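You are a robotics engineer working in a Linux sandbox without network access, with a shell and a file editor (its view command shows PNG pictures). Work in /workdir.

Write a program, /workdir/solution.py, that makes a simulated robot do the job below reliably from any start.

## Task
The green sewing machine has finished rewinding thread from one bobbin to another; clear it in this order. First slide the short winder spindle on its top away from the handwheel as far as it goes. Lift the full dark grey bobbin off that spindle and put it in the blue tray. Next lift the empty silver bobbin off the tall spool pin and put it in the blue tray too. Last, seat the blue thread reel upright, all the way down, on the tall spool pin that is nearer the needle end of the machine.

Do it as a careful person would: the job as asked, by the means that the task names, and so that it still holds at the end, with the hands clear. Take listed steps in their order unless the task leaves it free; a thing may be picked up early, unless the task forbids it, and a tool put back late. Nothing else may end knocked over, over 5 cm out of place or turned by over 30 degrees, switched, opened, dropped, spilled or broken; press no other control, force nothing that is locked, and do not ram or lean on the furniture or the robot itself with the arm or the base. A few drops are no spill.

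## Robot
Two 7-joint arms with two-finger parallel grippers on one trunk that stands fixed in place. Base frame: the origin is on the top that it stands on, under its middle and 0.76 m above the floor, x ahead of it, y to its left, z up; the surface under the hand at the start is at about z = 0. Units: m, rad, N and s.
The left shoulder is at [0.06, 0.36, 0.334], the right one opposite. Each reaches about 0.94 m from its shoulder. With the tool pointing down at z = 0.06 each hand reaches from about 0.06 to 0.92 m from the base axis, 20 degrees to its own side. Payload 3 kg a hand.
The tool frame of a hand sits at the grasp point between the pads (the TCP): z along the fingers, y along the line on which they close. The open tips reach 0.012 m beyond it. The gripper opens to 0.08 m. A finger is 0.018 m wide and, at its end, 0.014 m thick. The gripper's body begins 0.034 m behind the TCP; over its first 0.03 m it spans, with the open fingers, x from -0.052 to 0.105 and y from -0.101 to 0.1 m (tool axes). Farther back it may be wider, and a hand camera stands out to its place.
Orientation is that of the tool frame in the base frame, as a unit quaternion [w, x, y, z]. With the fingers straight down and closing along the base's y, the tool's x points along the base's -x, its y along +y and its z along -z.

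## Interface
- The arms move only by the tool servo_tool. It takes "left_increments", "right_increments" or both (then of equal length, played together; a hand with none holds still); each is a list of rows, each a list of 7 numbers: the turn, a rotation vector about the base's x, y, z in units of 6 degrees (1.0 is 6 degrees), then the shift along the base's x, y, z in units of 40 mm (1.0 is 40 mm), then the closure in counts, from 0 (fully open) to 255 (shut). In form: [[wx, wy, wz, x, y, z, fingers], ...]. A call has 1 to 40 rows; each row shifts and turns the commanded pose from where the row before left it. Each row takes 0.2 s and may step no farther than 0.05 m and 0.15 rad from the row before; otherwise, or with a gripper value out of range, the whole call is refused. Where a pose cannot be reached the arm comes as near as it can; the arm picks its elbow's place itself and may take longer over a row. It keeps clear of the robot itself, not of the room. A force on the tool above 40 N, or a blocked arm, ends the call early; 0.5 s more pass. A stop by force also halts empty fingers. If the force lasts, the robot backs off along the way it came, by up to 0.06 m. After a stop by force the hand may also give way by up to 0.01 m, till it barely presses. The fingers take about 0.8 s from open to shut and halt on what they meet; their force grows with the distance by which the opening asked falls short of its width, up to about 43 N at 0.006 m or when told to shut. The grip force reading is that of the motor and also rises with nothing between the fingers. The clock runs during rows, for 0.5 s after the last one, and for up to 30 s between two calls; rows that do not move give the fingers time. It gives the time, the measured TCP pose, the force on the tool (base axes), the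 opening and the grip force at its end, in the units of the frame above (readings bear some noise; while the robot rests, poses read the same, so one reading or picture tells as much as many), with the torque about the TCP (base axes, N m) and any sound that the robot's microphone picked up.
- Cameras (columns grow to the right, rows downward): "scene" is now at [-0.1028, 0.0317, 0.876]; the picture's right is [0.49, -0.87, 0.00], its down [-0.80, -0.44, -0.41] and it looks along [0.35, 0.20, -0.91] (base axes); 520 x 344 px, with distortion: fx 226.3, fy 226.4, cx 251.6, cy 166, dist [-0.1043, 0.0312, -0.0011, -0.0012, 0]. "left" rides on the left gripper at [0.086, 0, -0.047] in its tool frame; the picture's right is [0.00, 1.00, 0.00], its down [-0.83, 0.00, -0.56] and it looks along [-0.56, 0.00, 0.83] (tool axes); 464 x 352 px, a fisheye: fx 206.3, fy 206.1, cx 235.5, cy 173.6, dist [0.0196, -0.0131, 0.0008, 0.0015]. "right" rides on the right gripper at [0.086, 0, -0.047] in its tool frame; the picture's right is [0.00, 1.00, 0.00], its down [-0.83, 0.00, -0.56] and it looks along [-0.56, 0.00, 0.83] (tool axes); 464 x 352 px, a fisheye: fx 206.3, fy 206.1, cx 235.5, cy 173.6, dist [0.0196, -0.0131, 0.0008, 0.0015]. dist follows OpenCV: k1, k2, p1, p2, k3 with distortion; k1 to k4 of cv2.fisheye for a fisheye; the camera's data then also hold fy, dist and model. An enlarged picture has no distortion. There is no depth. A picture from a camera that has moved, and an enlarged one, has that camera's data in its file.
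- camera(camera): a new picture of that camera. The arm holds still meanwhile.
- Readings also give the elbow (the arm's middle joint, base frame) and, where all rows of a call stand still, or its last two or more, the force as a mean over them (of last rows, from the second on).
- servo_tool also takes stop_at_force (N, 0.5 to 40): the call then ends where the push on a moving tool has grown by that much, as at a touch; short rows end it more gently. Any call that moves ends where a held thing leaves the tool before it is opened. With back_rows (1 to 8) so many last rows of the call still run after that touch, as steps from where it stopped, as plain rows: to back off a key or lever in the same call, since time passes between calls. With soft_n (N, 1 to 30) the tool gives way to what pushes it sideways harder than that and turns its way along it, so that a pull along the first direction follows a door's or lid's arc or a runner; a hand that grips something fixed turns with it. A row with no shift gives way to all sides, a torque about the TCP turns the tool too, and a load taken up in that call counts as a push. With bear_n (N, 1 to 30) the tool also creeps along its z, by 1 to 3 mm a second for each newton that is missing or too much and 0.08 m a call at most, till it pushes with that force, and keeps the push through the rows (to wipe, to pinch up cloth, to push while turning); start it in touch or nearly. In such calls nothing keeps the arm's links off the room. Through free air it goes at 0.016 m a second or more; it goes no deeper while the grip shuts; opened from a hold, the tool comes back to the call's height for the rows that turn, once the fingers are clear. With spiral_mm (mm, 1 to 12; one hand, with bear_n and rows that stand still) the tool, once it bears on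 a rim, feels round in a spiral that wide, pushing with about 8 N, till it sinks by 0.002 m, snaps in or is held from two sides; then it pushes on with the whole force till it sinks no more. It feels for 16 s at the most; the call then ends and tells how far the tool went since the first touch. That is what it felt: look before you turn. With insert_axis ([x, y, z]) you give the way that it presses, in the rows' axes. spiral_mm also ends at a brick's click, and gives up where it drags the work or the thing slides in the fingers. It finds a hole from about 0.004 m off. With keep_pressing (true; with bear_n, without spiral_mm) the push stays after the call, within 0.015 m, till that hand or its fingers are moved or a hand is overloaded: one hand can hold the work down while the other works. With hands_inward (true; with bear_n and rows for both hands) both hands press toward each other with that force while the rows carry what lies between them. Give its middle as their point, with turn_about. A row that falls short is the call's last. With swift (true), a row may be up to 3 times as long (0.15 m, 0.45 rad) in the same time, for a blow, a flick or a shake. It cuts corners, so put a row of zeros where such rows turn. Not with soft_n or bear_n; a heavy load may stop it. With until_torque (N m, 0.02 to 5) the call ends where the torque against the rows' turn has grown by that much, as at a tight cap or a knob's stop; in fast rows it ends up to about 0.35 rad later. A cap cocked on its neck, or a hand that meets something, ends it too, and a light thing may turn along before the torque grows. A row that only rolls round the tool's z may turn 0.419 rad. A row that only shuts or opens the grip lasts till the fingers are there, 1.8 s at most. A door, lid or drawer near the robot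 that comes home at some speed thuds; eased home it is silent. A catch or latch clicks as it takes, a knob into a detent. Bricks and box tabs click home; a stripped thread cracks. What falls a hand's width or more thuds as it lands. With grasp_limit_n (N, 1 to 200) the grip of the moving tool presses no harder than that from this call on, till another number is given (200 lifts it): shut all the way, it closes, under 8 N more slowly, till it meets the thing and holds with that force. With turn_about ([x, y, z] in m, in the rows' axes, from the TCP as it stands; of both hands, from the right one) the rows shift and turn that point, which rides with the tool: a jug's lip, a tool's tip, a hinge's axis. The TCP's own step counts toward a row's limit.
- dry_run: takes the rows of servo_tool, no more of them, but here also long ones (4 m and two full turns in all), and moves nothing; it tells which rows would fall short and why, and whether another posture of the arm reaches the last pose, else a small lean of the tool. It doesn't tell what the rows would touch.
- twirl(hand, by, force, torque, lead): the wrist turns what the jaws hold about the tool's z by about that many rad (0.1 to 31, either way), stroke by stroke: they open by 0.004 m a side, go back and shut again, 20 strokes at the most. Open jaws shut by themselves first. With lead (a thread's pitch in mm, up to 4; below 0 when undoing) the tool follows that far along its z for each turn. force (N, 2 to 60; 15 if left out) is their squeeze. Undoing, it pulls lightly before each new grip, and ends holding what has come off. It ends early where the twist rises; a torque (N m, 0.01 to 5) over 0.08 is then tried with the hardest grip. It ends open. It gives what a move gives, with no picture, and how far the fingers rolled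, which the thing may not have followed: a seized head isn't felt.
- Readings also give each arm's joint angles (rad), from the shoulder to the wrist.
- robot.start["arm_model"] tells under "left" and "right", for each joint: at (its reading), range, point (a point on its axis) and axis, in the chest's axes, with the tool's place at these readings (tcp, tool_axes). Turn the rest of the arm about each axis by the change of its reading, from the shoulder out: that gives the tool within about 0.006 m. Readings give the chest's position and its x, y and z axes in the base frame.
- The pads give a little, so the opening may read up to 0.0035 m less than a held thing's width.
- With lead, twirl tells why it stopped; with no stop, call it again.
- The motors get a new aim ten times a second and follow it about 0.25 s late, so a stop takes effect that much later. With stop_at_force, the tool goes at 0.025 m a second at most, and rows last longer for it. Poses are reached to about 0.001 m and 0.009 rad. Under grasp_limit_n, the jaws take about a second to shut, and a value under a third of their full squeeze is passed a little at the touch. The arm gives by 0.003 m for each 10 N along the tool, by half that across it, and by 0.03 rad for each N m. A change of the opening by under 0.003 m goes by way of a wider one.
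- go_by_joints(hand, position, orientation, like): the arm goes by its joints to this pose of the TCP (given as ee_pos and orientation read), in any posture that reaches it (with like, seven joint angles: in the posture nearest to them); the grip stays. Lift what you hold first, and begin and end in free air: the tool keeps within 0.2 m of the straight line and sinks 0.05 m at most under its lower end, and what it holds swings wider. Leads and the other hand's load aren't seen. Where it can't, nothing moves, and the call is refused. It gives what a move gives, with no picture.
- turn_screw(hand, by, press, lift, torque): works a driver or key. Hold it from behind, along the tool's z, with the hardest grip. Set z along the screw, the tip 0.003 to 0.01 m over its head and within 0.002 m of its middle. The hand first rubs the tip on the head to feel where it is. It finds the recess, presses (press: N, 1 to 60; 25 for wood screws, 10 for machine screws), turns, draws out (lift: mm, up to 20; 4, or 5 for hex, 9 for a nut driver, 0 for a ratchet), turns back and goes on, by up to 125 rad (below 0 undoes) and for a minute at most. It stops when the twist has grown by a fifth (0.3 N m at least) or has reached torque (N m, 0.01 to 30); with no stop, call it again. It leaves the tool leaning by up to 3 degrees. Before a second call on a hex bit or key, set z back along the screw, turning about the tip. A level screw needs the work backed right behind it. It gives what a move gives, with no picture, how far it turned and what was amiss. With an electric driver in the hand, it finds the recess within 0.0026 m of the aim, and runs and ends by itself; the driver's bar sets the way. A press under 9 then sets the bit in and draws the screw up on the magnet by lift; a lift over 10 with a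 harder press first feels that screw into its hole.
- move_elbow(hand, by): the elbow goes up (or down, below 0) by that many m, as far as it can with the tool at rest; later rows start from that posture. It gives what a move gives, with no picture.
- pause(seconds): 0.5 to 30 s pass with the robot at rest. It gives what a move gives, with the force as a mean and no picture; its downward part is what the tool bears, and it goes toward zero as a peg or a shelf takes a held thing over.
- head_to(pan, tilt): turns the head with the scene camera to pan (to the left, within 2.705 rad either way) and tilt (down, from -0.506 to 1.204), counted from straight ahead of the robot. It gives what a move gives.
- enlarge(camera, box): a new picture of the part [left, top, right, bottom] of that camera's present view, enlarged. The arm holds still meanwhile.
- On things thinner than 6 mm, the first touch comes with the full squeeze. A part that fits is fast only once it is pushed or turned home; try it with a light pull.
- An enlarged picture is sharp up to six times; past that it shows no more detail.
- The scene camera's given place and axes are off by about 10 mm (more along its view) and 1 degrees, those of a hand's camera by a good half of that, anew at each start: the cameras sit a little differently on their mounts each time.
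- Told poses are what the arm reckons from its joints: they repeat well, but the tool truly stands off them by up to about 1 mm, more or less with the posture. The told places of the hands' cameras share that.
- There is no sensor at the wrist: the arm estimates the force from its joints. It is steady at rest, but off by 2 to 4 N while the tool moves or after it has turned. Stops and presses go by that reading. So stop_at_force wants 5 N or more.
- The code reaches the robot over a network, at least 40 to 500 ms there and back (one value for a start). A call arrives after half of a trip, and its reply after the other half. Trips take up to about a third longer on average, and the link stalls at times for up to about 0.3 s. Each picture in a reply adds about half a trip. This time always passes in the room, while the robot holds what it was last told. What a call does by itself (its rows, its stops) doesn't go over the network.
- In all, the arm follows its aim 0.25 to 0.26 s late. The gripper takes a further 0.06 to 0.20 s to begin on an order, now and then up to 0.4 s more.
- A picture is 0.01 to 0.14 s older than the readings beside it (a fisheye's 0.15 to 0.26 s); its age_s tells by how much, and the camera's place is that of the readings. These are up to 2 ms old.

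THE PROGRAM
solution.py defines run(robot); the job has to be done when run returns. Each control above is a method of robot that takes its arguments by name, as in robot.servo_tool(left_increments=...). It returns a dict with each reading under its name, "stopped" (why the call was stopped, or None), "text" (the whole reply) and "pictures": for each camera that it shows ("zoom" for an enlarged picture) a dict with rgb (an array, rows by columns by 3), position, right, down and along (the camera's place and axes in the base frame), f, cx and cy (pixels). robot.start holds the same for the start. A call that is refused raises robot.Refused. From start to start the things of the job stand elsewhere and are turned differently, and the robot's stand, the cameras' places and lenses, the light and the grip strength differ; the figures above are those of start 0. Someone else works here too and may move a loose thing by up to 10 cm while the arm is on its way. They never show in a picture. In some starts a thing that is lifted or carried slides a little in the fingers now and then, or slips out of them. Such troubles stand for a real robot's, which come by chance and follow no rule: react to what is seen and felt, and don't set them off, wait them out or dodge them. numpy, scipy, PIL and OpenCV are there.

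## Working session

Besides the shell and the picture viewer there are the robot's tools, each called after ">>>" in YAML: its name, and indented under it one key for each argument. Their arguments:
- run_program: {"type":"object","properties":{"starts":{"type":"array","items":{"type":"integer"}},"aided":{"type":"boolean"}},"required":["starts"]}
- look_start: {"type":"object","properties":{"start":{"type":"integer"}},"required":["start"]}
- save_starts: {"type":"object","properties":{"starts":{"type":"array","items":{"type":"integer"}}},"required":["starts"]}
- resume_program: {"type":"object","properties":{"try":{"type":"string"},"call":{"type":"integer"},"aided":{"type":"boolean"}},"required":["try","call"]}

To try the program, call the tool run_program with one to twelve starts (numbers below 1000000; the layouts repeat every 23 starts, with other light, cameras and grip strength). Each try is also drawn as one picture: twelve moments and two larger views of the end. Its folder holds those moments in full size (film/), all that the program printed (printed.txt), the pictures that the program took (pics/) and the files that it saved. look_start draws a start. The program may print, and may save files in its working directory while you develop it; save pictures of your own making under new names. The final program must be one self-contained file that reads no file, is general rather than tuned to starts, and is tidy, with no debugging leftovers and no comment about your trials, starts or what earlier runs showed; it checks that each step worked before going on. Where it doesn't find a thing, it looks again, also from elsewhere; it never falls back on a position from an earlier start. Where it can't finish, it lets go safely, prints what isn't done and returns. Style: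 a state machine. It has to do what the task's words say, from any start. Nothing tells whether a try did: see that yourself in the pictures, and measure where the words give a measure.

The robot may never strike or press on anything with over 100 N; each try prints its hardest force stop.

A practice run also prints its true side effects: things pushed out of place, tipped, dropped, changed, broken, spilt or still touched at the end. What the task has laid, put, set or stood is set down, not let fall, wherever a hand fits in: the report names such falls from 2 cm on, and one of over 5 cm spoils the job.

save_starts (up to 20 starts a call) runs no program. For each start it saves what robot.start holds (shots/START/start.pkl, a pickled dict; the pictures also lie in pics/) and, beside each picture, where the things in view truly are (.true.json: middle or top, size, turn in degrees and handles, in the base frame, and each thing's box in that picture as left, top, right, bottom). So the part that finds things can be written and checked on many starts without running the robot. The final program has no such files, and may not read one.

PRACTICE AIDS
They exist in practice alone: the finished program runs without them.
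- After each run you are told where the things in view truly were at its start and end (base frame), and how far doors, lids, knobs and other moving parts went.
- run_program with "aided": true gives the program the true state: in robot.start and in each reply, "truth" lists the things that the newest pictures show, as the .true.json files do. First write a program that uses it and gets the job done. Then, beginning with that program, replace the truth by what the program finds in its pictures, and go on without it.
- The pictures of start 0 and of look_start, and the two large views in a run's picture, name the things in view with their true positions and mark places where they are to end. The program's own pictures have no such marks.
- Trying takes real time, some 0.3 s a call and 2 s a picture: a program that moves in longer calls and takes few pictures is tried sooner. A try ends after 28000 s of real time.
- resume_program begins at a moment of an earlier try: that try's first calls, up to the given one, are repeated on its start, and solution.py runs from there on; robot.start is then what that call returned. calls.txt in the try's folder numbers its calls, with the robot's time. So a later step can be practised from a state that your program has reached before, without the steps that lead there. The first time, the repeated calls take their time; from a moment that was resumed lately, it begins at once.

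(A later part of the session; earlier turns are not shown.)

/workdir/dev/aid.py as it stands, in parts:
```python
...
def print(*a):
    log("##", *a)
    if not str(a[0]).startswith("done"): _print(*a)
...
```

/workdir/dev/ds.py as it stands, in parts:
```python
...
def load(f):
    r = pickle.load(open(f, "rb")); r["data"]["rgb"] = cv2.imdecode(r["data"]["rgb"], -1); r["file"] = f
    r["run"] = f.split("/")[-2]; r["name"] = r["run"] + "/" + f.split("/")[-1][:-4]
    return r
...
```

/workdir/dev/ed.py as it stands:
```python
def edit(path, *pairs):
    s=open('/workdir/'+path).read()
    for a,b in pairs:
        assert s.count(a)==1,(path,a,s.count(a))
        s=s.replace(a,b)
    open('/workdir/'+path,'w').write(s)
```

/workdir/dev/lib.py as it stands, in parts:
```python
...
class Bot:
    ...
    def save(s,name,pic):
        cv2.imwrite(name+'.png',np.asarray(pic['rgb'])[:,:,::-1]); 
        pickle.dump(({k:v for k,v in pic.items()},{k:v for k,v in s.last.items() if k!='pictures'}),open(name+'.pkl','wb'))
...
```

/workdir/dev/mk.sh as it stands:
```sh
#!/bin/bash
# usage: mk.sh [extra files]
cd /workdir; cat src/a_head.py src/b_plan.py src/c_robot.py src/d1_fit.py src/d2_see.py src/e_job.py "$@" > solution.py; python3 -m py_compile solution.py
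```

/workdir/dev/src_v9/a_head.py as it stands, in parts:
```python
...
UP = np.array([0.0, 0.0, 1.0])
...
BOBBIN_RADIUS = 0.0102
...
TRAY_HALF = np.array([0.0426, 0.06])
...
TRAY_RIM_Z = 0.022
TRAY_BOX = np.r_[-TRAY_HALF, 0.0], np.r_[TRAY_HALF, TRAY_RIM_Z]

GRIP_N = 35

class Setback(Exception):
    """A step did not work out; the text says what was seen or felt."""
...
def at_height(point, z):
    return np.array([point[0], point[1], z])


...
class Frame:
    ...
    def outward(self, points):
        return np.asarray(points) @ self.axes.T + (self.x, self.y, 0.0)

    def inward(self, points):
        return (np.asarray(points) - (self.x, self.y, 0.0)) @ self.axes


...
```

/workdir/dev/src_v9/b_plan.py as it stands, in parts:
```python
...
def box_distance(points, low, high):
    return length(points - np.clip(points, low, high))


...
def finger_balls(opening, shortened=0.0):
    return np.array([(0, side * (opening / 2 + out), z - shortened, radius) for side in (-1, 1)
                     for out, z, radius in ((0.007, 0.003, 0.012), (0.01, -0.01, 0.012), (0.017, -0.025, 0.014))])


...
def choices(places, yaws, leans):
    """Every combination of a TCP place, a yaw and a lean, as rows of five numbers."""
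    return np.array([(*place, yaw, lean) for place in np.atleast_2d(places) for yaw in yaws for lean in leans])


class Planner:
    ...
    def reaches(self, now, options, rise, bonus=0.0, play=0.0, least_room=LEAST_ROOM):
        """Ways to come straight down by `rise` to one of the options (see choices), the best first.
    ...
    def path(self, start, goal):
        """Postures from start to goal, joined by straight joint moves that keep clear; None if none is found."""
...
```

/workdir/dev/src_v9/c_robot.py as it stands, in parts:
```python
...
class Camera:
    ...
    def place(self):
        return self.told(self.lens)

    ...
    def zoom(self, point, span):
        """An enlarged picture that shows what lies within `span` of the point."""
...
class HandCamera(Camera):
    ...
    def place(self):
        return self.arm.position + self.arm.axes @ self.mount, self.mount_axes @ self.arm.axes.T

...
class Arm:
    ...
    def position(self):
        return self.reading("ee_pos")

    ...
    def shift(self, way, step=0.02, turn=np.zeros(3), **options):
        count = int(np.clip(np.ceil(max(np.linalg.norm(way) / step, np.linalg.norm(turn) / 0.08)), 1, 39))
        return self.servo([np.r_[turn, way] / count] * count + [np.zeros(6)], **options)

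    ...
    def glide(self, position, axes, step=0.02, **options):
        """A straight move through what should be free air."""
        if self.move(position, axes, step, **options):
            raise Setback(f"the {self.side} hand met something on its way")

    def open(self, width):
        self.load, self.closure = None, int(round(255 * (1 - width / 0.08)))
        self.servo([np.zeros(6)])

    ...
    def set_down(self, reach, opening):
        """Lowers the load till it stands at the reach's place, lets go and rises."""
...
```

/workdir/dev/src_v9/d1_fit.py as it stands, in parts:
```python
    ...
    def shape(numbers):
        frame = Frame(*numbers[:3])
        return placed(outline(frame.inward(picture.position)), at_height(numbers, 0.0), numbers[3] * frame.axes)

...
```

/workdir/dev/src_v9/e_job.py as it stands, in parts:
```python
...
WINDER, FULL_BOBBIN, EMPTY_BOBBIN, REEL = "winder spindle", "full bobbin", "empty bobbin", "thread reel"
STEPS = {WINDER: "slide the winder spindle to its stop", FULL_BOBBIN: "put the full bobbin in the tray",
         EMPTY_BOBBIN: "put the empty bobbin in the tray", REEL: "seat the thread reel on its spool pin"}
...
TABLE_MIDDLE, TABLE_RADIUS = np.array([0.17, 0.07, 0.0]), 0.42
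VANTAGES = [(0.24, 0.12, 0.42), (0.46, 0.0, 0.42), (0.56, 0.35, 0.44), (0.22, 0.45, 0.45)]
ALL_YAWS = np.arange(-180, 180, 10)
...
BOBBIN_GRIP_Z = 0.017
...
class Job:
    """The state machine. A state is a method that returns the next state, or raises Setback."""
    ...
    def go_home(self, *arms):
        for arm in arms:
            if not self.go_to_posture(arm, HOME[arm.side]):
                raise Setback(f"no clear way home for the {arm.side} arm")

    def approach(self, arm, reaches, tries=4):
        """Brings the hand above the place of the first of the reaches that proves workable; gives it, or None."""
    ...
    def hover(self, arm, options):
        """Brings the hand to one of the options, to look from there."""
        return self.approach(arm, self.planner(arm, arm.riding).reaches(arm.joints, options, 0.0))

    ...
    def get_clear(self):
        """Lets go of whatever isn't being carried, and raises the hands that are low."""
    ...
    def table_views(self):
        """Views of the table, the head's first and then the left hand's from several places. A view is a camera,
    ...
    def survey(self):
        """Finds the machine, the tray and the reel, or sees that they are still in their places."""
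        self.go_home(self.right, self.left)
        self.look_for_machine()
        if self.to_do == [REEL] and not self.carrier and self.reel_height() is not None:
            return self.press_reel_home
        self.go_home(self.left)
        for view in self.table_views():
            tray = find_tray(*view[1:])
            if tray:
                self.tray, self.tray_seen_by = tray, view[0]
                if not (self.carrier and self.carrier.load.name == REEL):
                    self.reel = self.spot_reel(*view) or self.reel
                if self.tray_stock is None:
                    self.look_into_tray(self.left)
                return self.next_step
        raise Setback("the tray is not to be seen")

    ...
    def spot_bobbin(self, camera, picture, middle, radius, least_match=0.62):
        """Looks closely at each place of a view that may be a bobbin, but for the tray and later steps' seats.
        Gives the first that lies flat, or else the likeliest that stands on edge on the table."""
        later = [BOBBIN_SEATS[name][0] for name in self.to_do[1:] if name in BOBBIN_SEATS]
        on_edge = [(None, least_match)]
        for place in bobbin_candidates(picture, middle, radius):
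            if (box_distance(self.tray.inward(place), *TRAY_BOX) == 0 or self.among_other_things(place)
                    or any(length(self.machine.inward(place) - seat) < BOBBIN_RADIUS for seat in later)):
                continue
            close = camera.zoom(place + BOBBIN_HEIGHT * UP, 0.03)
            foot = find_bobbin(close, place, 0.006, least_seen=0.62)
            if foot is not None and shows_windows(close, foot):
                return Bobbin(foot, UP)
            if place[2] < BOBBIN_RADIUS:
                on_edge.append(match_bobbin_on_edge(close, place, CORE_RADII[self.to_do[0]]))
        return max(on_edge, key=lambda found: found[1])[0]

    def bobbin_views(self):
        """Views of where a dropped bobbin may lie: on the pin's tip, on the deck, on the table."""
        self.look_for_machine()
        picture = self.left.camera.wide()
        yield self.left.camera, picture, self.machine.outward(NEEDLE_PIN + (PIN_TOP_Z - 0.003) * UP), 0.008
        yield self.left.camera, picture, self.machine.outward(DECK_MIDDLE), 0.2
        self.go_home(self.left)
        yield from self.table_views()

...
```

View /workdir/runs/067_start3003/film.png

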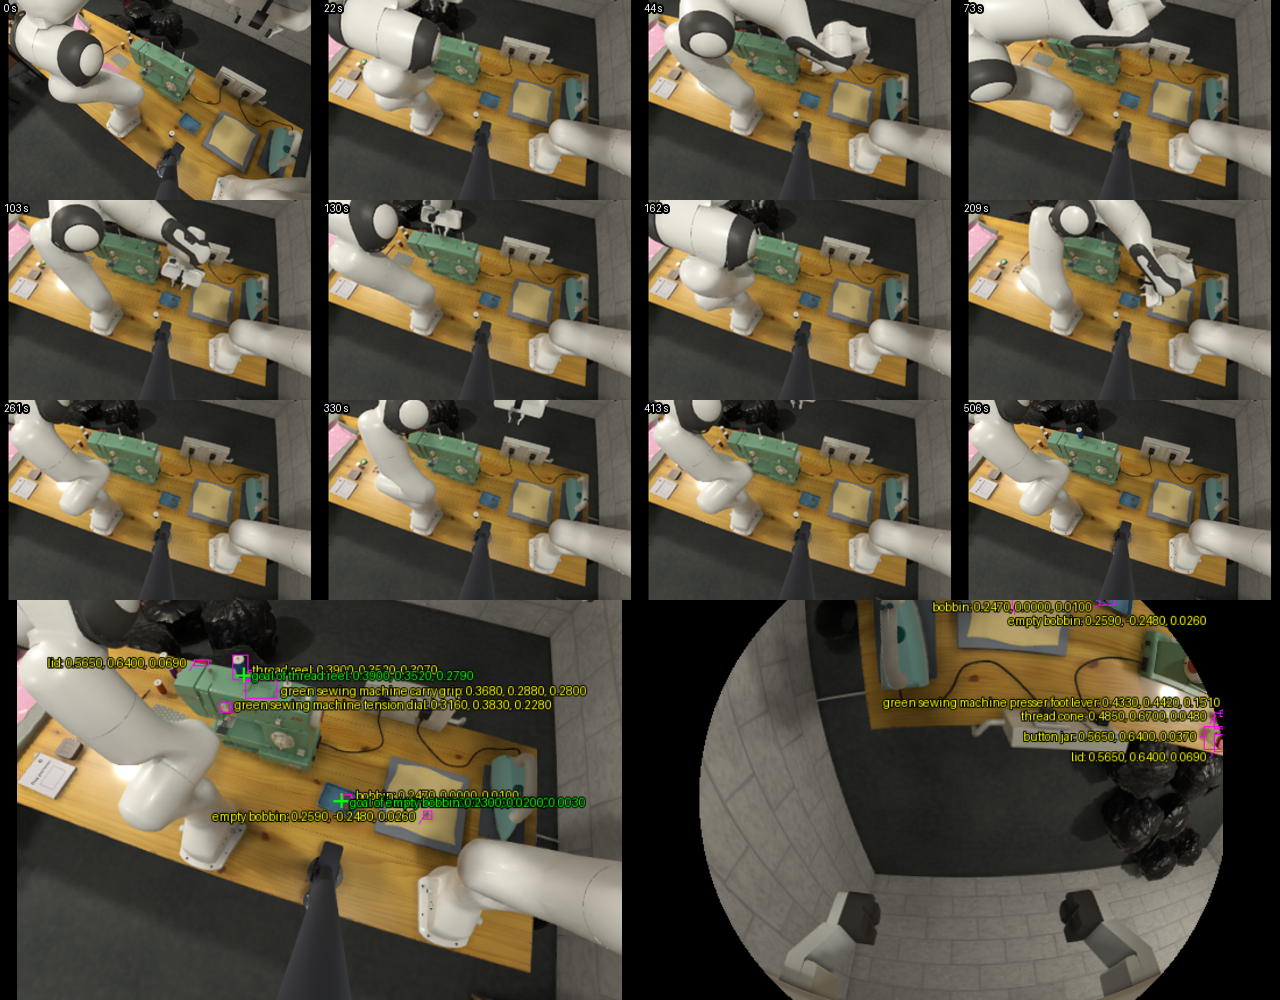

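```bash
cd /workdir; grep -n "CLUTTER_BOXES" -A8 src/b_plan.py | head -40; grep -n "def bobbin_candidates" -A32 src/d2_see.py; grep -n "def match_bobbin_on_edge" -B22 -A32 src/d2_see.py
```

```text
23:CLUTTER_BOXES = [((-0.27, -1.2, 0.0), (0.5, -0.68, 0.2)), ((0.16, -0.68, 0.0), (0.5, -0.29, 0.14)),
24-                 ((0.02, 0.22, 0.0), (0.5, 1.0, 0.11)), ((-0.5, 0.4, 0.0), (0.02, 1.0, 0.1)),
25-                 ((-0.25, -0.74, 0.0), (0.07, -0.45, 0.012))]
26-UNSEEN_BOX = ((0.2, -1.0, 0.0), (1.0, 1.0, 0.37))
27-JOINT_MARGIN = 0.1
28-ROOMY = 0.025
29-LEAST_ROOM = 0.002
30-SNUG_ROOM = -0.004  # within what the balls and boxes stand out from the real shapes
31-JOINT_MOVE_GAPS = np.array([0.03, 0.03, 0.015])
--
170:            things = [box_distance(local, low, high) for low, high in MACHINE_BOXES + CLUTTER_BOXES]
171-            things += [rod_distance(local, pin, pin + PIN_TOP_Z * UP) for pin in (NEEDLE_PIN, WHEEL_PIN)]
172-        else:
173-            things = [box_distance(points, *UNSEEN_BOX)]
174-        if self.tray:
175-            things.append(box_distance(self.tray.inward(points), *TRAY_BOX))
176-        if self.reel:
177-            ends = [self.reel.middle + side * (REEL_HEIGHT / 2 - 0.008) * self.reel.axis for side in (-1, 1)]
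178-            things.append(rod_distance(points, *ends) - REEL_RADIUS - 0.003)
108:def bobbin_candidates(picture, foot, radius):
109-    """Places within `radius` of a place, and on its level, at which something round and grey may be a bobbin."""
110-    rim = ring(foot + BOBBIN_HEIGHT * UP, BOBBIN_RADIUS, unit(BLUER - GREENER), 24)
111-    return foot + likely_shifts(picture, rim, radius, 20)
112-
113-
114-def find_bobbin(picture, foot, radius, least_seen=0.38):
115-    """The foot of what looks most like a bobbin lying flat within `radius` of a place."""
116-    def shape(numbers):
117-        return placed(BOBBIN_FLANGE, at_height(numbers, foot[2]), Frame(*numbers).axes)
118-
119-    guesses = [np.r_[(foot + shift)[:2], yaw] for yaw in range(0, 60, 15)
120-               for shift in likely_shifts(picture, shape(np.r_[foot[:2], yaw]), radius, 2)]
121-    numbers, seen = fit(picture, shape, guesses, (0.002, 0.002, 8.0), (4, 2.5, 2))
122-    return at_height(numbers, foot[2]) if seen > least_seen else None
123-
124-
125-def shows_windows(picture, foot):
126-    """Tells a bobbin from other round things: the tones round its flange rise and fall six times."""
127-    circles = [ring(foot + BOBBIN_HEIGHT * UP, radius, count=72)[:, :3] for radius in (0.006, 0.0068, 0.0076)]
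128-    tones = sample(picture.tones, picture.pixels(circles)).mean(axis=0) * TONE_WEIGHTS
129-    power = (np.abs(np.fft.rfft(tones, axis=0)) ** 2).sum(axis=1)
130-    return power[6::6].sum() > 0.4 * power[3:].sum()
131-
132-
133-def edge_silhouette(eye, axis, core_radius):
134-    """How grey the level plane through the origin looks to the eye, when a bobbin stands on edge there.
135-    Its flanges count less than its core, as they have windows and mirror the table."""
136-    silhouette, axis = np.zeros((SILHOUETTE_SIZE, SILHOUETTE_SIZE), np.float32), axis if axis @ eye > 0 else -axis
137-    for radius, ends, cover in ((BOBBIN_RADIUS, (-0.006, -0.005), 0.45), (core_radius, (-0.005, 0.005), 1.0),
138-                                (BOBBIN_RADIUS, (0.005, 0.006), 0.45)):
139-        points = np.vstack([ring(end * axis, radius, axes=np.c_[UP, np.cross(axis, UP)])[:, :3] for end in ends])
140-        cells = (eye + (points - eye) * eye[2] / (eye[2] - points[:, 2:]))[:, :2] / SILHOUETTE_PITCH
124-
125-def shows_windows(picture, foot):
126-    """Tells a bobbin from other round things: the tones round its flange rise and fall six times."""
127-    circles = [ring(foot + BOBBIN_HEIGHT * UP, radius, count=72)[:, :3] for radius in (0.006, 0.0068, 0.0076)]
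128-    tones = sample(picture.tones, picture.pixels(circles)).mean(axis=0) * TONE_WEIGHTS
129-    power = (np.abs(np.fft.rfft(tones, axis=0)) ** 2).sum(axis=1)
130-    return power[6::6].sum() > 0.4 * power[3:].sum()
131-
132-
133-def edge_silhouette(eye, axis, core_radius):
134-    """How grey the level plane through the origin looks to the eye, when a bobbin stands on edge there.
135-    Its flanges count less than its core, as they have windows and mirror the table."""
136-    silhouette, axis = np.zeros((SILHOUETTE_SIZE, SILHOUETTE_SIZE), np.float32), axis if axis @ eye > 0 else -axis
137-    for radius, ends, cover in ((BOBBIN_RADIUS, (-0.006, -0.005), 0.45), (core_radius, (-0.005, 0.005), 1.0),
138-                                (BOBBIN_RADIUS, (0.005, 0.006), 0.45)):
139-        points = np.vstack([ring(end * axis, radius, axes=np.c_[UP, np.cross(axis, UP)])[:, :3] for end in ends])
140-        cells = (eye + (points - eye) * eye[2] / (eye[2] - points[:, 2:]))[:, :2] / SILHOUETTE_PITCH
141-        hull = cv2.convexHull(np.round(8 * (cells + SILHOUETTE_SIZE // 2)).astype(np.int32))
142-        cv2.fillConvexPoly(silhouette, hull, cover, shift=3)
143-    return silhouette
144-
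145-
146:def match_bobbin_on_edge(picture, foot, core_radius):
147-    """What looks most like a bobbin on edge near a place, and how much (0 to 1): it is grey amid the wood's colour."""
148-    middle, half = foot + BOBBIN_RADIUS * UP, SILHOUETTE_SIZE // 2
149-    places, tones = plan_view(picture, middle, 0.008 + half * SILHOUETTE_PITCH, SILHOUETTE_PITCH)
150-    tints, greens = (sliding_window_view(plane, (SILHOUETTE_SIZE, SILHOUETTE_SIZE)).reshape(-1, SILHOUETTE_SIZE ** 2)
151-                     for plane in (length(tones[..., 1:]), tones[..., 1]))
152-    axes = [Frame(0, 0, yaw).axes[:, 0] for yaw in range(0, 180, 5)]
153-    silhouettes = [edge_silhouette(picture.position - middle, axis, core_radius) for axis in axes]
154-    border = cv2.getStructuringElement(cv2.MORPH_ELLIPSE, (13, 13))
155-    near = np.array([cv2.dilate(silhouette, border).ravel() > 0 for silhouette in silhouettes], np.float32)
156-    covers = np.array([cv2.GaussianBlur(silhouette, (0, 0), 0.8).ravel() for silhouette in silhouettes])
157-    patterns = unit(near * (covers.sum(axis=1, keepdims=True) / near.sum(axis=1, keepdims=True) - covers))
158-    spreads = tints ** 2 @ near.T - (tints @ near.T) ** 2 / near.sum(axis=1)
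159-    matches = tints @ patterns.T / np.sqrt(np.maximum(spreads, 1e-6))
160-    spot, turn = np.unravel_index(matches.argmax(), matches.shape)
161-    grey = np.median(tints[spot, covers[turn] > 0.8 * covers[turn].max()]) < 0.17
162-    on_wood = np.median(greens[spot, near[turn] * (covers[turn] < 0.1) > 0]) < -0.05
163-    place = places[half:-half, half:-half].reshape(-1, 3)[spot]
164-    return Bobbin(at_height(place, foot[2]), axes[turn]), matches[spot, turn] * (grey and on_wood)
165-
166-
167-def find_felt(picture, place):
168-    """The middle of the felt disc round a spool pin that stands near the given place."""
169-    middle, seen = locate(picture, FELT, at_height(place, SEAT_Z), 0.012)
170-    return middle if seen > 0.55 else None
171-
172-
173-def tilted(tilt):
174-    return Rotation.from_rotvec([*tilt, 0.0]).apply(UP)
175-
176-
177-def reel_outline(top, axis, eye):
178-    """A reel as it is seen from the side of its top. Its first 72 points are those of the top flange and the hole."""
```

```bash
cd /workdir; cat dev/lib.py | head -30; python3 - <<'E'
import glob,json,numpy as np,cv2
from PIL import Image
P=np.array([0.259,-0.248,0.026])
out=[]
for f in sorted(glob.glob('/workdir/runs/067_start3003/pics/*.json')):
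    if int(f.split('/')[-1][:3])<100: continue
    d=json.load(open(f)); im=np.array(Image.open(f[:-5]+'.png').convert('RGB'))
    v=P-np.array(d['position']); x,y,z=[v@np.array(d[k]) for k in('right','down','along')]
    if z<=0.02: continue
    if d.get('model')=='fisheye':
        r=np.hypot(x,y); a=np.arctan2(r,z); u,w=x/r*a,y/r*a
    else: u,w=x/z,y/z
    u,w=d['f']*u+d['cx'],d['f']*w+d['cy']
    if 0<u<im.shape[1] and 0<w<im.shape[0]: out.append((d['f']/np.linalg.norm(v),f.split('/')[-1][:-5],im,u,w))
out.sort(key=lambda o:-o[0]); print([(o[1],round(o[0])) for o in out])
ts=[]
for s,n,im,u,w in out[:6]:
    k=200/(s*0.12); t=cv2.warpAffine(im,np.array([[k,0,100-k*u],[0,k,100-k*w]]),(200,200),flags=cv2.INTER_CUBIC); cv2.putText(t,n,(3,14),0,.5,(255,0,0),1); ts.append(t)
Image.fromarray(np.hstack(ts)).save('/workdir/view/s3003.png')
E
```

```text
import numpy as np, cv2, pickle, json
from scipy.spatial.transform import Rotation as Rot
def quat2R(q): return Rot.from_quat([q[1],q[2],q[3],q[0]]).as_matrix()
def R2quat(R):
    q=Rot.from_matrix(R).as_quat(); return [float(q[3]),float(q[0]),float(q[1]),float(q[2])]
DOWN=np.diag([-1.,1.,-1.])
def Rz(a): return Rot.from_euler('z',a,degrees=True).as_matrix()
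def Ry(a): return Rot.from_euler('y',a,degrees=True).as_matrix()
def Rx(a): return Rot.from_euler('x',a,degrees=True).as_matrix()
class Bot:
    def __init__(s,robot):
        s.r=robot; s.last=robot.start; s.grip={'left':0,'right':0}; s.n=0
    def pose(s,h): return np.array(s.last[h+'_ee_pos']),quat2R(s.last[h+'_orientation'])
    def rows(s,h,p,R,step=0.045,rstep=0.14,frm=None):
        p0,R0=frm or s.pose(h)
        d=np.array(p)-p0; w=Rot.from_matrix(R@R0.T).as_rotvec()
        n=max(1,int(np.ceil(max(np.linalg.norm(d)/step,np.linalg.norm(w)/rstep))))
        return [list(map(float,np.r_[np.degrees(w/n)/6,d/n/0.04,s.grip[h]]))]*n
    def servo(s,h,rows,**k):
        for i in range(0,len(rows),40):
            s.last=s.r.servo_tool(**{h+'_increments':rows[i:i+40]},**k)
            if s.last['stopped']: print('STOP',s.last['stopped']); break
        return s.last
    def move(s,h,p,R=None,step=0.045,**k):
        if R is None: R=s.pose(h)[1]
        s.servo(h,s.rows(h,p,R,step),**k)
        q,Q=s.pose(h); print('move',h,np.round(p,4),'err',np.round(q-p,4),round(np.degrees(Rot.from_matrix(Q@R.T).magnitude()),2),'q',s.last[h+'_joint angles'],'F',s.last[h+'_ft_force'])
    def close(s,h,c,**k):
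        s.grip[h]=c; return s.servo(h,[[0,0,0,0,0,0,c]],**k)
    def save(s,name,pic):
[('317_zoom', 603), ('314_left', 504), ('321_left', 493), ('114_zoom', 490), ('179_zoom', 490), ('303_zoom', 490), ('245_left', 366), ('221_left', 331), ('199_scene', 265), ('146_left', 261), ('147_left', 261), ('112_left', 260), ('263_left', 255), ('286_left', 243)]
```

View /workdir/view/s3003.png

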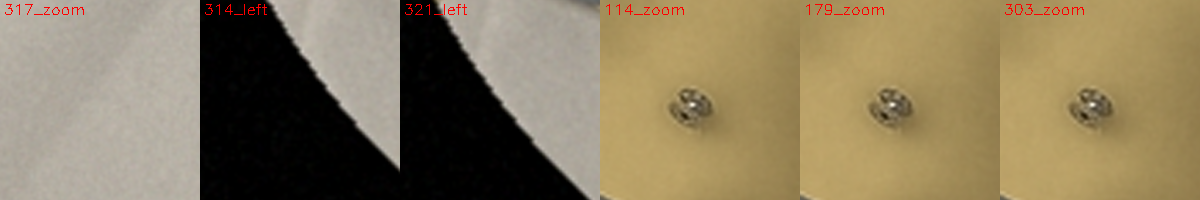

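```bash
cd /workdir; sed -n 19,26p src/b_plan.py; cat > dev/probe_mat.py <<'E'


# ---- practice only: feel the heights of the mat
def run(robot):
    job = Job(robot); job.survey(); job.go_home(job.left)
    arm = job.right; arm.open(0.004)
    for x, y in [(-0.1, -0.6), (-0.15, -0.55), (-0.05, -0.65), (-0.04, -0.54), (-0.16, -0.66), (-0.1, -0.47), (-0.22, -0.6), (0.04, -0.6), (-0.1, -0.51)]:
        p = job.machine.outward((x, y, 0.06))
        if arm.position[2] > 0.2 and not job.hover(arm, choices(p, ALL_YAWS, [0])): print("no way", x, y); continue
        try:
            arm.glide(p, arm.axes)
            arm.shift(-0.05 * UP, 0.002, stop_at_force=5)
            print(x, y, np.round(arm.position, 4), round(arm.position[2] - 0.012, 4))
            arm.shift(0.04 * UP, 0.01)
        except Setback as e:
            print(x, y, e)
    job.get_clear(); job.go_home(job.right)
    job.scene.zoom(job.machine.outward((-0.09, -0.6, 0.01)), 0.16)
    print(job.machine, job.scene.error)
E
dev/mk.sh dev/probe_mat.py
```

```text
    + [(0, side * .066, -.126, .025) for side in (-1, 1)] + [(0, side * .09, -.115, .015) for side in (-1, 1)]
    + [(0, 0, -.105, .034), (.093, 0, -.058, .02), (.065, 0, -.08, .012)]
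    + [(-.04, y, z, .017) for y in (-.01, .01) for z in (-.065, -.087)])
# Space left to the other things on the table (machine frame), and to all things until the machine is found.
CLUTTER_BOXES = [((-0.27, -1.2, 0.0), (0.5, -0.68, 0.2)), ((0.16, -0.68, 0.0), (0.5, -0.29, 0.14)),
                 ((0.02, 0.22, 0.0), (0.5, 1.0, 0.11)), ((-0.5, 0.4, 0.0), (0.02, 1.0, 0.1)),
                 ((-0.25, -0.74, 0.0), (0.07, -0.45, 0.012))]
UNSEEN_BOX = ((0.2, -1.0, 0.0), (1.0, 1.0, 0.37))
```

>>> run_program:
  starts: [3003]
  aided: true

```text
start 3003: the program ran to its end; ended at 153 s after 67 calls; force stops 0; side effects: none; picture: runs/068_start3003/film.png
truly, at the start (base frame, m): bobbin middle [0.362, 0.179, 0.287], turned 0.0 degrees; blue bobbin tray top [0.23, 0.02, 0.003], turned 85.0 degrees; empty bobbin middle [0.39, 0.352, 0.285], turned 0.0 degrees; thread reel middle [0.108, 0.072, 0.028], turned 113.0 degrees; green sewing machine left spool pin top [0.39, 0.352, 0.279], turned -90.0 degrees; green sewing machine carry grip middle [0.368, 0.288, 0.28], turned to -0.0 degrees (shut 0.0, open 90.0); green sewing machine tension dial middle [0.315, 0.383, 0.228], turned to 60.0 degrees (shut 0.0, open 180.0); green sewing machine stitch length slider middle [0.314, 0.229, 0.223], slid to 0.022 (shut 0.0, open 0.033); green sewing machine handwheel middle [0.37, 0.137, 0.218], turned to -0.0 degrees (shut 0.0, open 360.0)
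truly, at the end (base frame, m): bobbin middle [0.362, 0.179, 0.287], turned 0.0 degrees; blue bobbin tray top [0.23, 0.02, 0.003], turned 85.0 degrees; empty bobbin middle [0.39, 0.352, 0.285], turned 0.0 degrees; thread reel middle [0.108, 0.072, 0.028], turned 113.0 degrees; green sewing machine left spool pin top [0.39, 0.352, 0.279], turned -90.0 degrees; green sewing machine presser foot lever middle [0.433, 0.442, 0.151], turned to 70.0 degrees (shut 0.0, open 70.0); lid middle [0.565, 0.64, 0.069], turned -90.0 degrees; green sewing machine tension dial middle [0.315, 0.383, 0.228], turned to 60.0 degrees (shut 0.0, open 180.0); green sewing machine carry grip middle [0.368, 0.288, 0.28], turned to -0.0 degrees (shut 0.0, open 90.0); green sewing machine needle bar middle [0.347, 0.44, 0.131], slid to 0.0 (shut 0.0, open 0.028); thread cone middle [0.485, 0.67, 0.048], turned 0.0 degrees; button jar middle [0.565, 0.64, 0.037], turned -90.0 degrees; green sewing machine presser foot middle [0.36, 0.444, 0.111], slid to 0.007 (shut 0.0, open 0.007)
truly, parts that move: green sewing machine carry grip turns from 0 (shut) to 90 (open) degrees: -0 at the start, -0 to -0 on the way, -0 at the end; green sewing machine tension dial turns from 0 (shut) to 180 (open) degrees: 60 at the start, 60 to 60 on the way, 60 at the end; green sewing machine stitch length slider slides from 0 (shut) to 33 (open) mm: 22 at the start, 22 to 22 on the way, 22 at the end; green sewing machine handwheel turns from 0 (shut) to 360 (open) degrees: -0 at the start, -0 to -0 on the way, -0 at the end; green sewing machine stitch dial turns from 0 (shut) to 250 (open) degrees: 0 at the start, 0 to 0 on the way, 0 at the end; green sewing machine reverse lever slides from 0 (shut) to 12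 (open) mm: -0 at the start, -0 to -0 on the way, -0 at the end; green sewing machine bobbin cover slides from 0 (shut) to 27 (open) mm: 0 at the start, 0 to 0 on the way, 0 at the end; green sewing machine bobbin winder slides from 0 (shut) to 11 (open) mm: 11 at the start, 11 to 11 on the way, 11 at the end
-0.1 -0.6 [ 0.286  -0.2479  0.0293] 0.0173
-0.15 -0.55 [ 0.2364 -0.1975  0.0296] 0.0176
-0.05 -0.65 [ 0.3362 -0.2992  0.0294] 0.0174
-0.04 -0.54 [ 0.3473 -0.1885  0.0296] 0.0176
-0.16 -0.66 the right hand fell short of its aim
-0.1 -0.47 [ 0.2877 -0.1185  0.0297] 0.0177
-0.22 -0.6 [ 0.1675 -0.2462  0.0544] 0.0424
-0.22 -0.6 the right hand fell short of its aim
0.04 -0.6 [ 0.4257 -0.2492  0.0296] 0.0176
-0.1 -0.51 [ 0.2873 -0.1581  0.0293] 0.0173
Frame(x=np.float64(0.39099930458802656), y=np.float64(0.35121766208885064), yaw=np.float64(-0.4543782820350386)) [ 0.          0.          0.          0.00680122 -0.00381842  0.00147716]
```

```bash
cd /workdir; dev/mk.sh; cmp solution.py runs/067_start3011/solution.py && echo "clean build restored (same as tried)"; grep -n "among_other_things\|CLUTTER_BOXES" src/*.py
```

```text
clean build restored (same as tried)
src/b_plan.py:23:CLUTTER_BOXES = [((-0.27, -1.2, 0.0), (0.5, -0.68, 0.2)), ((0.16, -0.68, 0.0), (0.5, -0.29, 0.14)),
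src/b_plan.py:170:            things = [box_distance(local, low, high) for low, high in MACHINE_BOXES + CLUTTER_BOXES]
src/e_job.py:304:    def among_other_things(self, place):
src/e_job.py:305:        return any(box_distance(self.machine.inward(place), *box) == 0 for box in CLUTTER_BOXES)
src/e_job.py:310:            if not self.among_other_things(place) and (reel := confirm_reel(camera, place)):
src/e_job.py:428:            if (box_distance(self.tray.inward(place), *TRAY_BOX) == 0 or self.among_other_things(place)
```

```bash
cd /workdir; sed -n 158,186p src/b_plan.py; python3 - <<'E'
import sys; sys.path.insert(0,'dev')
from ed import edit
edit('src/b_plan.py',
 ("""CLUTTER_BOXES = [((-0.27""", """MAT_BOX = ((-0.25, -0.74, 0.0), (0.07, -0.45, MAT_Z))
CLUTTER_BOXES = [((-0.27"""),
 ("""((-0.5, 0.4, 0.0), (0.02, 1.0, 0.1)),
                 ((-0.25, -0.74, 0.0), (0.07, -0.45, 0.012))]""", """((-0.5, 0.4, 0.0), (0.02, 1.0, 0.1)), MAT_BOX]"""))
edit('src/a_head.py', ("TRAY_BOX = np.r_[-TRAY_HALF, 0.0], np.r_[TRAY_HALF, TRAY_RIM_Z]\n", "TRAY_BOX = np.r_[-TRAY_HALF, 0.0], np.r_[TRAY_HALF, TRAY_RIM_Z]\nMAT_Z = 0.016\n"))
edit('src/e_job.py',
 ("""        return any(box_distance(self.machine.inward(place), *box) == 0 for box in CLUTTER_BOXES)""",
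  """        return any(box_distance(self.machine.inward(place + 0.001 * UP), *box) == 0 for box in CLUTTER_BOXES)"""),
 ("or else the likeliest that stands on edge on the table.", "or else the likeliest that stands on edge on the table or the mat."),
 ("if place[2] < BOBBIN_RADIUS:", "if place[2] <= MAT_Z:"),
 ("on the pin's tip, on the deck, on the table.", "on the pin's tip, the deck, the table or the pressing mat."),
 ("""        self.go_home(self.left)
        yield from self.table_views()
""", """        self.go_home(self.left)
        yield from self.table_views()
        mat = at_height(self.machine.outward(np.mean(MAT_BOX, axis=0)), MAT_Z)
        yield self.scene, self.scene.zoom(mat, MAT_RADIUS), mat, MAT_RADIUS
"""),
 ("VANTAGES = ", "MAT_RADIUS = 0.18\nVANTAGES = "))
edit('src/d2_see.py',
 ("it is grey amid the wood's colour.", "it is grey on a warm colour."),
 ("    on_wood = ", "    on_warm = "), ("(grey and on_wood)", "(grey and on_warm)"))
E
cat > dev/matdrop.py <<'E'


# ---- practice only: put each bobbin on the mat, flat or on edge, then let the job go on (without the reel)
_rng = np.random.default_rng()
_STOOD = set()
_stow = Job.stow_bobbin
def _stow2(self):
    arm = self.carrier
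    name = arm.load.name
    if name in _STOOD:
        return _stow(self)
    _STOOD.add(name)
    edge = _rng.random() < 0.6
    lean = arm.load.lean = -27 if edge else 40
    for _ in range(40):
        spot = self.machine.outward((_rng.uniform(-.17, .0), _rng.uniform(-.62, -.5), MAT_Z + BOBBIN_GRIP_Z + 0.009))
        planner = self.planner(arm, finger_balls(arm.load.opening, 0.018))
        reach = self.approach(arm, planner.reaches(arm.joints, choices(spot, _rng.uniform(-180, 180, 4), [lean]), 0.07), 1)
        if reach: break
    if not reach:
        arm.load.lean = 40
        return _stow(self)
    reach.place = reach.place - 0.009 * UP
    arm.set_down(reach, 0.04)
    print("INJECT", name, "edge" if edge else "flat", np.round(spot, 3), round(reach.yaw))
    raise Setback("injected")
_stow2.__name__ = "stow_bobbin"
Job.stow_bobbin = _stow2
del STEPS[REEL]
E
awk 'length>120{print FILENAME": "FNR}' src/*.py; dev/mk.sh dev/aid.py dev/matdrop.py; tail -12 dev/aid.py
```

```text
                               for i in range(elbow)], axis=0)
        robot = [box_distance(points, (-0.14, -0.035, 0.06), (0.072, 0.035, 0.115)),
                 rod_distance(points, (0, 0, 0), (0, 0, 0.03)) - 0.056,
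                 rod_distance(points, (0.005, 0, 0.11), (-0.135, 0, 0.87)) - 0.026,
                 length(points - (-0.12, 0, 0.9)) - 0.11,
                 balls_distance(points, *self.other_balls) - 0.018]
        for foot in self.feet:
            robot.append(box_distance(points - foot, (-0.155, -0.096, 0.0), (0.03, 0.096, 0.022)))
            robot.append(box_distance(points - foot, (-0.135, -0.072, 0.0), (0.0, 0.072, 0.1)))
            robot.append(rod_distance(points - foot, (0, 0, -0.05), (0, 0, 0.17)) - 0.093)
        if self.machine:
            local = self.machine.inward(points)
            things = [box_distance(local, low, high) for low, high in MACHINE_BOXES + CLUTTER_BOXES]
            things += [rod_distance(local, pin, pin + PIN_TOP_Z * UP) for pin in (NEEDLE_PIN, WHEEL_PIN)]
        else:
            things = [box_distance(points, *UNSEEN_BOX)]
        if self.tray:
            things.append(box_distance(self.tray.inward(points), *TRAY_BOX))
        if self.reel:
            ends = [self.reel.middle + side * (REEL_HEIGHT / 2 - 0.008) * self.reel.axis for side in (-1, 1)]
            things.append(rod_distance(points, *ends) - REEL_RADIUS - 0.003)
        return np.c_[2 * (points[..., 2] - sizes).min(axis=1) - 0.02,
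                     (np.min(things, axis=0) - sizes).min(axis=1),
                     np.min([(np.min(robot, axis=0) - sizes).min(axis=1),
                             (own_shoulder - radii[wrist:]).min(axis=1),
                             0.2 * (self.chain.slack(q) - JOINT_MARGIN / 2)], axis=0)]

    def follow(self, q, position, axes, way, turn=np.zeros(3)):
        """The postures in which a straight servo move by `way` and `turn` ends, and the least gaps along it."""
_gtp = Job.go_to_posture
def _gtp2(self, arm, goal):
    ok = _gtp(self, arm, goal)
    if not ok: log("    NO PATH", arm.side, np.round(arm.joints, 2), np.round(goal, 2))
    return ok
Job.go_to_posture = _gtp2
_cs = Arm.can_shift
def _cs2(self, way):
    ok = _cs(self, way)
    if not ok: log("    CANT SHIFT", self.side, self.position, way, np.round(self.joints, 2), self.link.readings["text"][:300].replace("\n", " "))
    return ok
Arm.can_shift = _cs2
```

>>> run_program:
  starts: [3003,3004,3007]
  aided: true

```text
start 3003: the program ran to its end; ended at 830 s after 535 calls; force stops 0; side effects: bobbin grey tipped; picture: runs/069_start3003/film.png
truly, at the start (base frame, m): bobbin middle [0.362, 0.179, 0.287], turned 0.0 degrees; blue bobbin tray top [0.23, 0.02, 0.003], turned 85.0 degrees; empty bobbin middle [0.39, 0.352, 0.285], turned 0.0 degrees; thread reel middle [0.108, 0.072, 0.028], turned 113.0 degrees; green sewing machine left spool pin top [0.39, 0.352, 0.279], turned -90.0 degrees; green sewing machine carry grip middle [0.368, 0.288, 0.28], turned to -0.0 degrees (shut 0.0, open 90.0); green sewing machine tension dial middle [0.315, 0.383, 0.228], turned to 60.0 degrees (shut 0.0, open 180.0); green sewing machine stitch length slider middle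 [0.314, 0.229, 0.223], slid to 0.022 (shut 0.0, open 0.033); green sewing machine handwheel middle [0.37, 0.137, 0.218], turned to -0.0 degrees (shut 0.0, open 360.0)
truly, at the end (base frame, m): bobbin middle [0.369, -0.175, 0.026], turned -7.0 degrees; blue bobbin tray top [0.23, 0.02, 0.003], turned 85.0 degrees; empty bobbin middle [0.239, 0.001, 0.01], turned 62.0 degrees; thread reel middle [0.108, 0.072, 0.028], turned 113.0 degrees; green sewing machine left spool pin top [0.39, 0.352, 0.279], turned -90.0 degrees; green sewing machine presser foot lever middle [0.433, 0.442, 0.151], turned to 69.9 degrees (shut 0.0, open 70.0); lid middle [0.565, 0.64, 0.069], turned -90.0 degrees; green sewing machine tension dial middle [0.316, 0.383, 0.228], turned to 60.0 degrees (shut 0.0, open 180.0); green sewing machine carry grip middle [0.368, 0.287, 0.28], turned to -0.0 degrees (shut 0.0, open 90.0); thread cone middle [0.485, 0.67, 0.048], turned 0.0 degrees; button jar middle [0.565, 0.64, 0.037], turned -90.0 degrees; green sewing machine presser foot middle [0.36, 0.444, 0.111], slid to 0.007 (shut 0.0, open 0.007)
truly, parts that move: green sewing machine carry grip turns from 0 (shut) to 90 (open) degrees: -0 at the start, -0 to -0 on the way, -0 at the end; green sewing machine tension dial turns from 0 (shut) to 180 (open) degrees: 60 at the start, 60 to 60 on the way, 60 at the end; green sewing machine stitch length slider slides from 0 (shut) to 33 (open) mm: 22 at the start, 22 to 22 on the way, 22 at the end; green sewing machine handwheel turns from 0 (shut) to 360 (open) degrees: -0 at the start, -0 to -0 on the way, -0 at the end; green sewing machine stitch dial turns from 0 (shut) to 250 (open) degrees: 0 at the start, 0 to 0 on the way, 0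 at the end; green sewing machine reverse lever slides from 0 (shut) to 12 (open) mm: -0 at the start, -0 to -0 on the way, -0 at the end; green sewing machine bobbin cover slides from 0 (shut) to 27 (open) mm: 0 at the start, 0 to 0 on the way, 0 at the end; green sewing machine bobbin winder slides from 0 (shut) to 11 (open) mm: 11 at the start, 0 to 11 on the way, 0 at the end
INJECT full bobbin edge [ 0.365 -0.17   0.042] -96
stow_bobbin: injected
retrieve_bobbin: no clear way to the full bobbin
retrieve_bobbin: no clear way to the full bobbin
retrieve_bobbin: no clear way to the full bobbin
retrieve_bobbin: no clear way to the full bobbin
retrieve_bobbin: no clear way to the full bobbin
the full bobbin can't be picked up
INJECT empty bobbin edge [ 0.228 -0.163  0.042] -58
stow_bobbin: injected
not done: put the full bobbin in the tray

start 3004: the program ran to its end; ended at 800 s after 518 calls; force stops 0; side effects: bobbin grey tipped; picture: runs/069_start3004/film.png
truly, at the start (base frame, m): bobbin middle [0.362, 0.129, 0.287], turned 0.0 degrees; blue bobbin tray top [0.23, -0.03, 0.003], turned 85.0 degrees; empty bobbin middle [0.39, 0.302, 0.285], turned 0.0 degrees; thread reel middle [0.207, 0.231, 0.028], turned 150.0 degrees; green sewing machine left spool pin top [0.39, 0.302, 0.279], turned -90.0 degrees; green sewing machine carry grip middle [0.368, 0.238, 0.28], turned to -0.0 degrees (shut 0.0, open 90.0); green sewing machine handwheel middle [0.37, 0.087, 0.218], turned to -0.0 degrees (shut 0.0, open 360.0); green sewing machine stitch length slider middle [0.314, 0.179, 0.223], slid to 0.022 (shut 0.0, open 0.033); green sewing machine tension dial middle [0.315, 0.333, 0.228], turned to 60.0 degrees (shut 0.0,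 open 180.0); green sewing machine stitch dial middle [0.31, 0.174, 0.135], turned to 0.0 degrees (shut 0.0, open 250.0); green sewing machine reverse lever middle [0.309, 0.118, 0.102], slid to -0.0 (shut 0.0, open 0.012); green sewing machine middle [0.367, 0.286, 0.172], turned -90.0 degrees
truly, at the end (base frame, m): bobbin middle [0.342, -0.3, 0.026], turned -6.0 degrees; blue bobbin tray top [0.23, -0.03, 0.003], turned 85.0 degrees; empty bobbin middle [0.227, -0.013, 0.01], turned -109.0 degrees; thread reel middle [0.207, 0.231, 0.028], turned 150.0 degrees; green sewing machine left spool pin top [0.39, 0.302, 0.279], turned -90.0 degrees; lid middle [0.565, 0.59, 0.069], turned -90.0 degrees; green sewing machine presser foot lever middle [0.433, 0.392, 0.151], turned to 69.8 degrees (shut 0.0, open 70.0); thread cone middle [0.485, 0.62, 0.048], turned 0.0 degrees; button jar middle [0.565, 0.59, 0.037], turned -90.0 degrees; green sewing machine tension dial middle [0.315, 0.333, 0.228], turned to 60.0 degrees (shut 0.0, open 180.0); green sewing machine carry grip middle [0.368, 0.238, 0.28], turned to -0.0 degrees (shut 0.0, open 90.0); thread reel middle [0.545, 0.71, 0.028], turned 0.0 degrees
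truly, parts that move: green sewing machine carry grip turns from 0 (shut) to 90 (open) degrees: -0 at the start, -0 to -0 on the way, -0 at the end; green sewing machine handwheel turns from 0 (shut) to 360 (open) degrees: -0 at the start, -0 to -0 on the way, -0 at the end; green sewing machine stitch length slider slides from 0 (shut) to 33 (open) mm: 22 at the start, 22 to 22 on the way, 22 at the end; green sewing machine tension dial turns from 0 (shut) to 180 (open) degrees: 60 at the start, 60 to 60 on the way, 60 at the end; green sewing machine stitch dial turns from 0 (shut) to 250 (open) degrees: 0 at the start, 0 to 0 on the way, 0 at the end; green sewing machine reverse lever slides from 0 (shut) to 12 (open) mm: -0 at the start, -0 to -0 on the way, -0 at the end; green sewing machine bobbin cover slides from 0 (shut) to 27 (open) mm: 0 at the start, 0 to 0 on the way, 0 at the end; green sewing machine bobbin winder slides from 0 (shut) to 11 (open) mm: 11 at the start, -0 to 11 on the way, 0 at the end
INJECT full bobbin edge [ 0.346 -0.295  0.042] -100
stow_bobbin: injected
retrieve_bobbin: no clear way to the full bobbin
retrieve_bobbin: no clear way to the full bobbin
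retrieve_bobbin: no clear way to the full bobbin
retrieve_bobbin: no clear way to the full bobbin
retrieve_bobbin: no clear way to the full bobbin
the full bobbin can't be picked up
INJECT empty bobbin flat [ 0.38  -0.213  0.042] 79
stow_bobbin: injected
not done: put the full bobbin in the tray

start 3007: the program ran to its end; ended at 648 s after 477 calls; force stops 0; side effects: bobbin bare tipped; picture: runs/069_start3007/film.png
truly, at the start (base frame, m): green sewing machine bobbin winder middle [0.312, 0.229, 0.278], slid to 0.011 (shut 0.0, open 0.011); bobbin middle [0.312, 0.229, 0.287], turned 0.0 degrees; blue bobbin tray top [0.18, 0.07, 0.003], turned 85.0 degrees; empty bobbin middle [0.34, 0.402, 0.285], turned 0.0 degrees; thread reel middle [0.061, 0.221, 0.028], turned 172.0 degrees; green sewing machine left spool pin top [0.34, 0.402, 0.279], turned -90.0 degrees; green sewing machine carry grip middle [0.318, 0.338, 0.28], turned to -0.0 degrees (shut 0.0, open 90.0); green sewing machine handwheel middle [0.32, 0.187, 0.218], turned to -0.0 degrees (shut 0.0, open 360.0); green sewing machine tension dial middle [0.265, 0.433, 0.228], turned to 60.0 degrees (shut 0.0, open 180.0); green sewing machine stitch length slider middle [0.264, 0.279, 0.223], slid to 0.022 (shut 0.0, open 0.033); green sewing machine run button middle [0.268, 0.433, 0.203], slid to -0.0 (shut 0.0, open 0.003); green sewing machine presser foot lever middle [0.383, 0.492, 0.151], turned to 70.0 degrees (shut 0.0, open 70.0)
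truly, at the end (base frame, m): bobbin middle [0.246, -0.215, 0.023], turned 147.0 degrees; blue bobbin tray top [0.18, 0.07, 0.003], turned 85.0 degrees; empty bobbin middle [0.243, -0.172, 0.026], turned 61.0 degrees; thread reel middle [0.061, 0.221, 0.028], turned 172.0 degrees; green sewing machine left spool pin top [0.34, 0.402, 0.279], turned -90.0 degrees; green sewing machine presser foot lever middle [0.383, 0.492, 0.151], turned to 69.8 degrees (shut 0.0, open 70.0); green sewing machine carry grip middle [0.318, 0.338, 0.28], turned to -0.0 degrees (shut 0.0, open 90.0); lid middle [0.515, 0.69, 0.069], turned -90.0 degrees; green sewing machine tension dial middle [0.265, 0.433, 0.228], turned to 60.0 degrees (shut 0.0, open 180.0); button jar middle [0.515, 0.69, 0.037], turned -90.0 degrees
truly, parts that move: green sewing machine bobbin winder slides from 0 (shut) to 11 (open) mm: 11 at the start, -0 to 11 on the way, 0 at the end; green sewing machine carry grip turns from 0 (shut) to 90 (open) degrees: -0 at the start, -0 to -0 on the way, -0 at the end; green sewing machine handwheel turns from 0 (shut) to 360 (open) degrees: -0 at the start, -0 to -0 on the way, -0 at the end; green sewing machine tension dial turns from 0 (shut) to 180 (open) degrees: 60 at the start, 60 to 60 on the way, 60 at the end; green sewing machine stitch length slider slides from 0 (shut) to 33 (open) mm: 22 at the start, 22 to 22 on the way, 22 at the end; green sewing machine run button slides from 0 (shut) to 3 (open) mm: -0 at the start, -0 to -0 on the way, -0 at the end; green sewing machine presser foot lever turns from 0 (shut) to 70 (open) degrees: 70 at the start, 69.8 to 70 on the way, 69.8 at the end; green sewing machine stitch dial turns from 0 (shut)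 to 250 (open) degrees: 0 at the start, 0 to 0 on the way, 0 at the end
INJECT full bobbin flat [ 0.246 -0.215  0.042] 57
stow_bobbin: injected
retrieve_bobbin: no clear way to the full bobbin
retrieve_bobbin: no clear way to the full bobbin
retrieve_bobbin: no clear way to the full bobbin
retrieve_bobbin: no clear way to the full bobbin
retrieve_bobbin: no clear way to the full bobbin
the full bobbin can't be picked up
INJECT empty bobbin edge [ 0.24  -0.176  0.042] -29
stow_bobbin: injected
retrieve_bobbin: no clear way to the empty bobbin
retrieve_bobbin: no clear way to the empty bobbin
retrieve_bobbin: no clear way to the empty bobbin
retrieve_bobbin: no clear way to the empty bobbin
retrieve_bobbin: no clear way to the empty bobbin
the empty bobbin can't be picked up
not done: put the full bobbin in the tray
not done: put the empty bobbin in the tray
```

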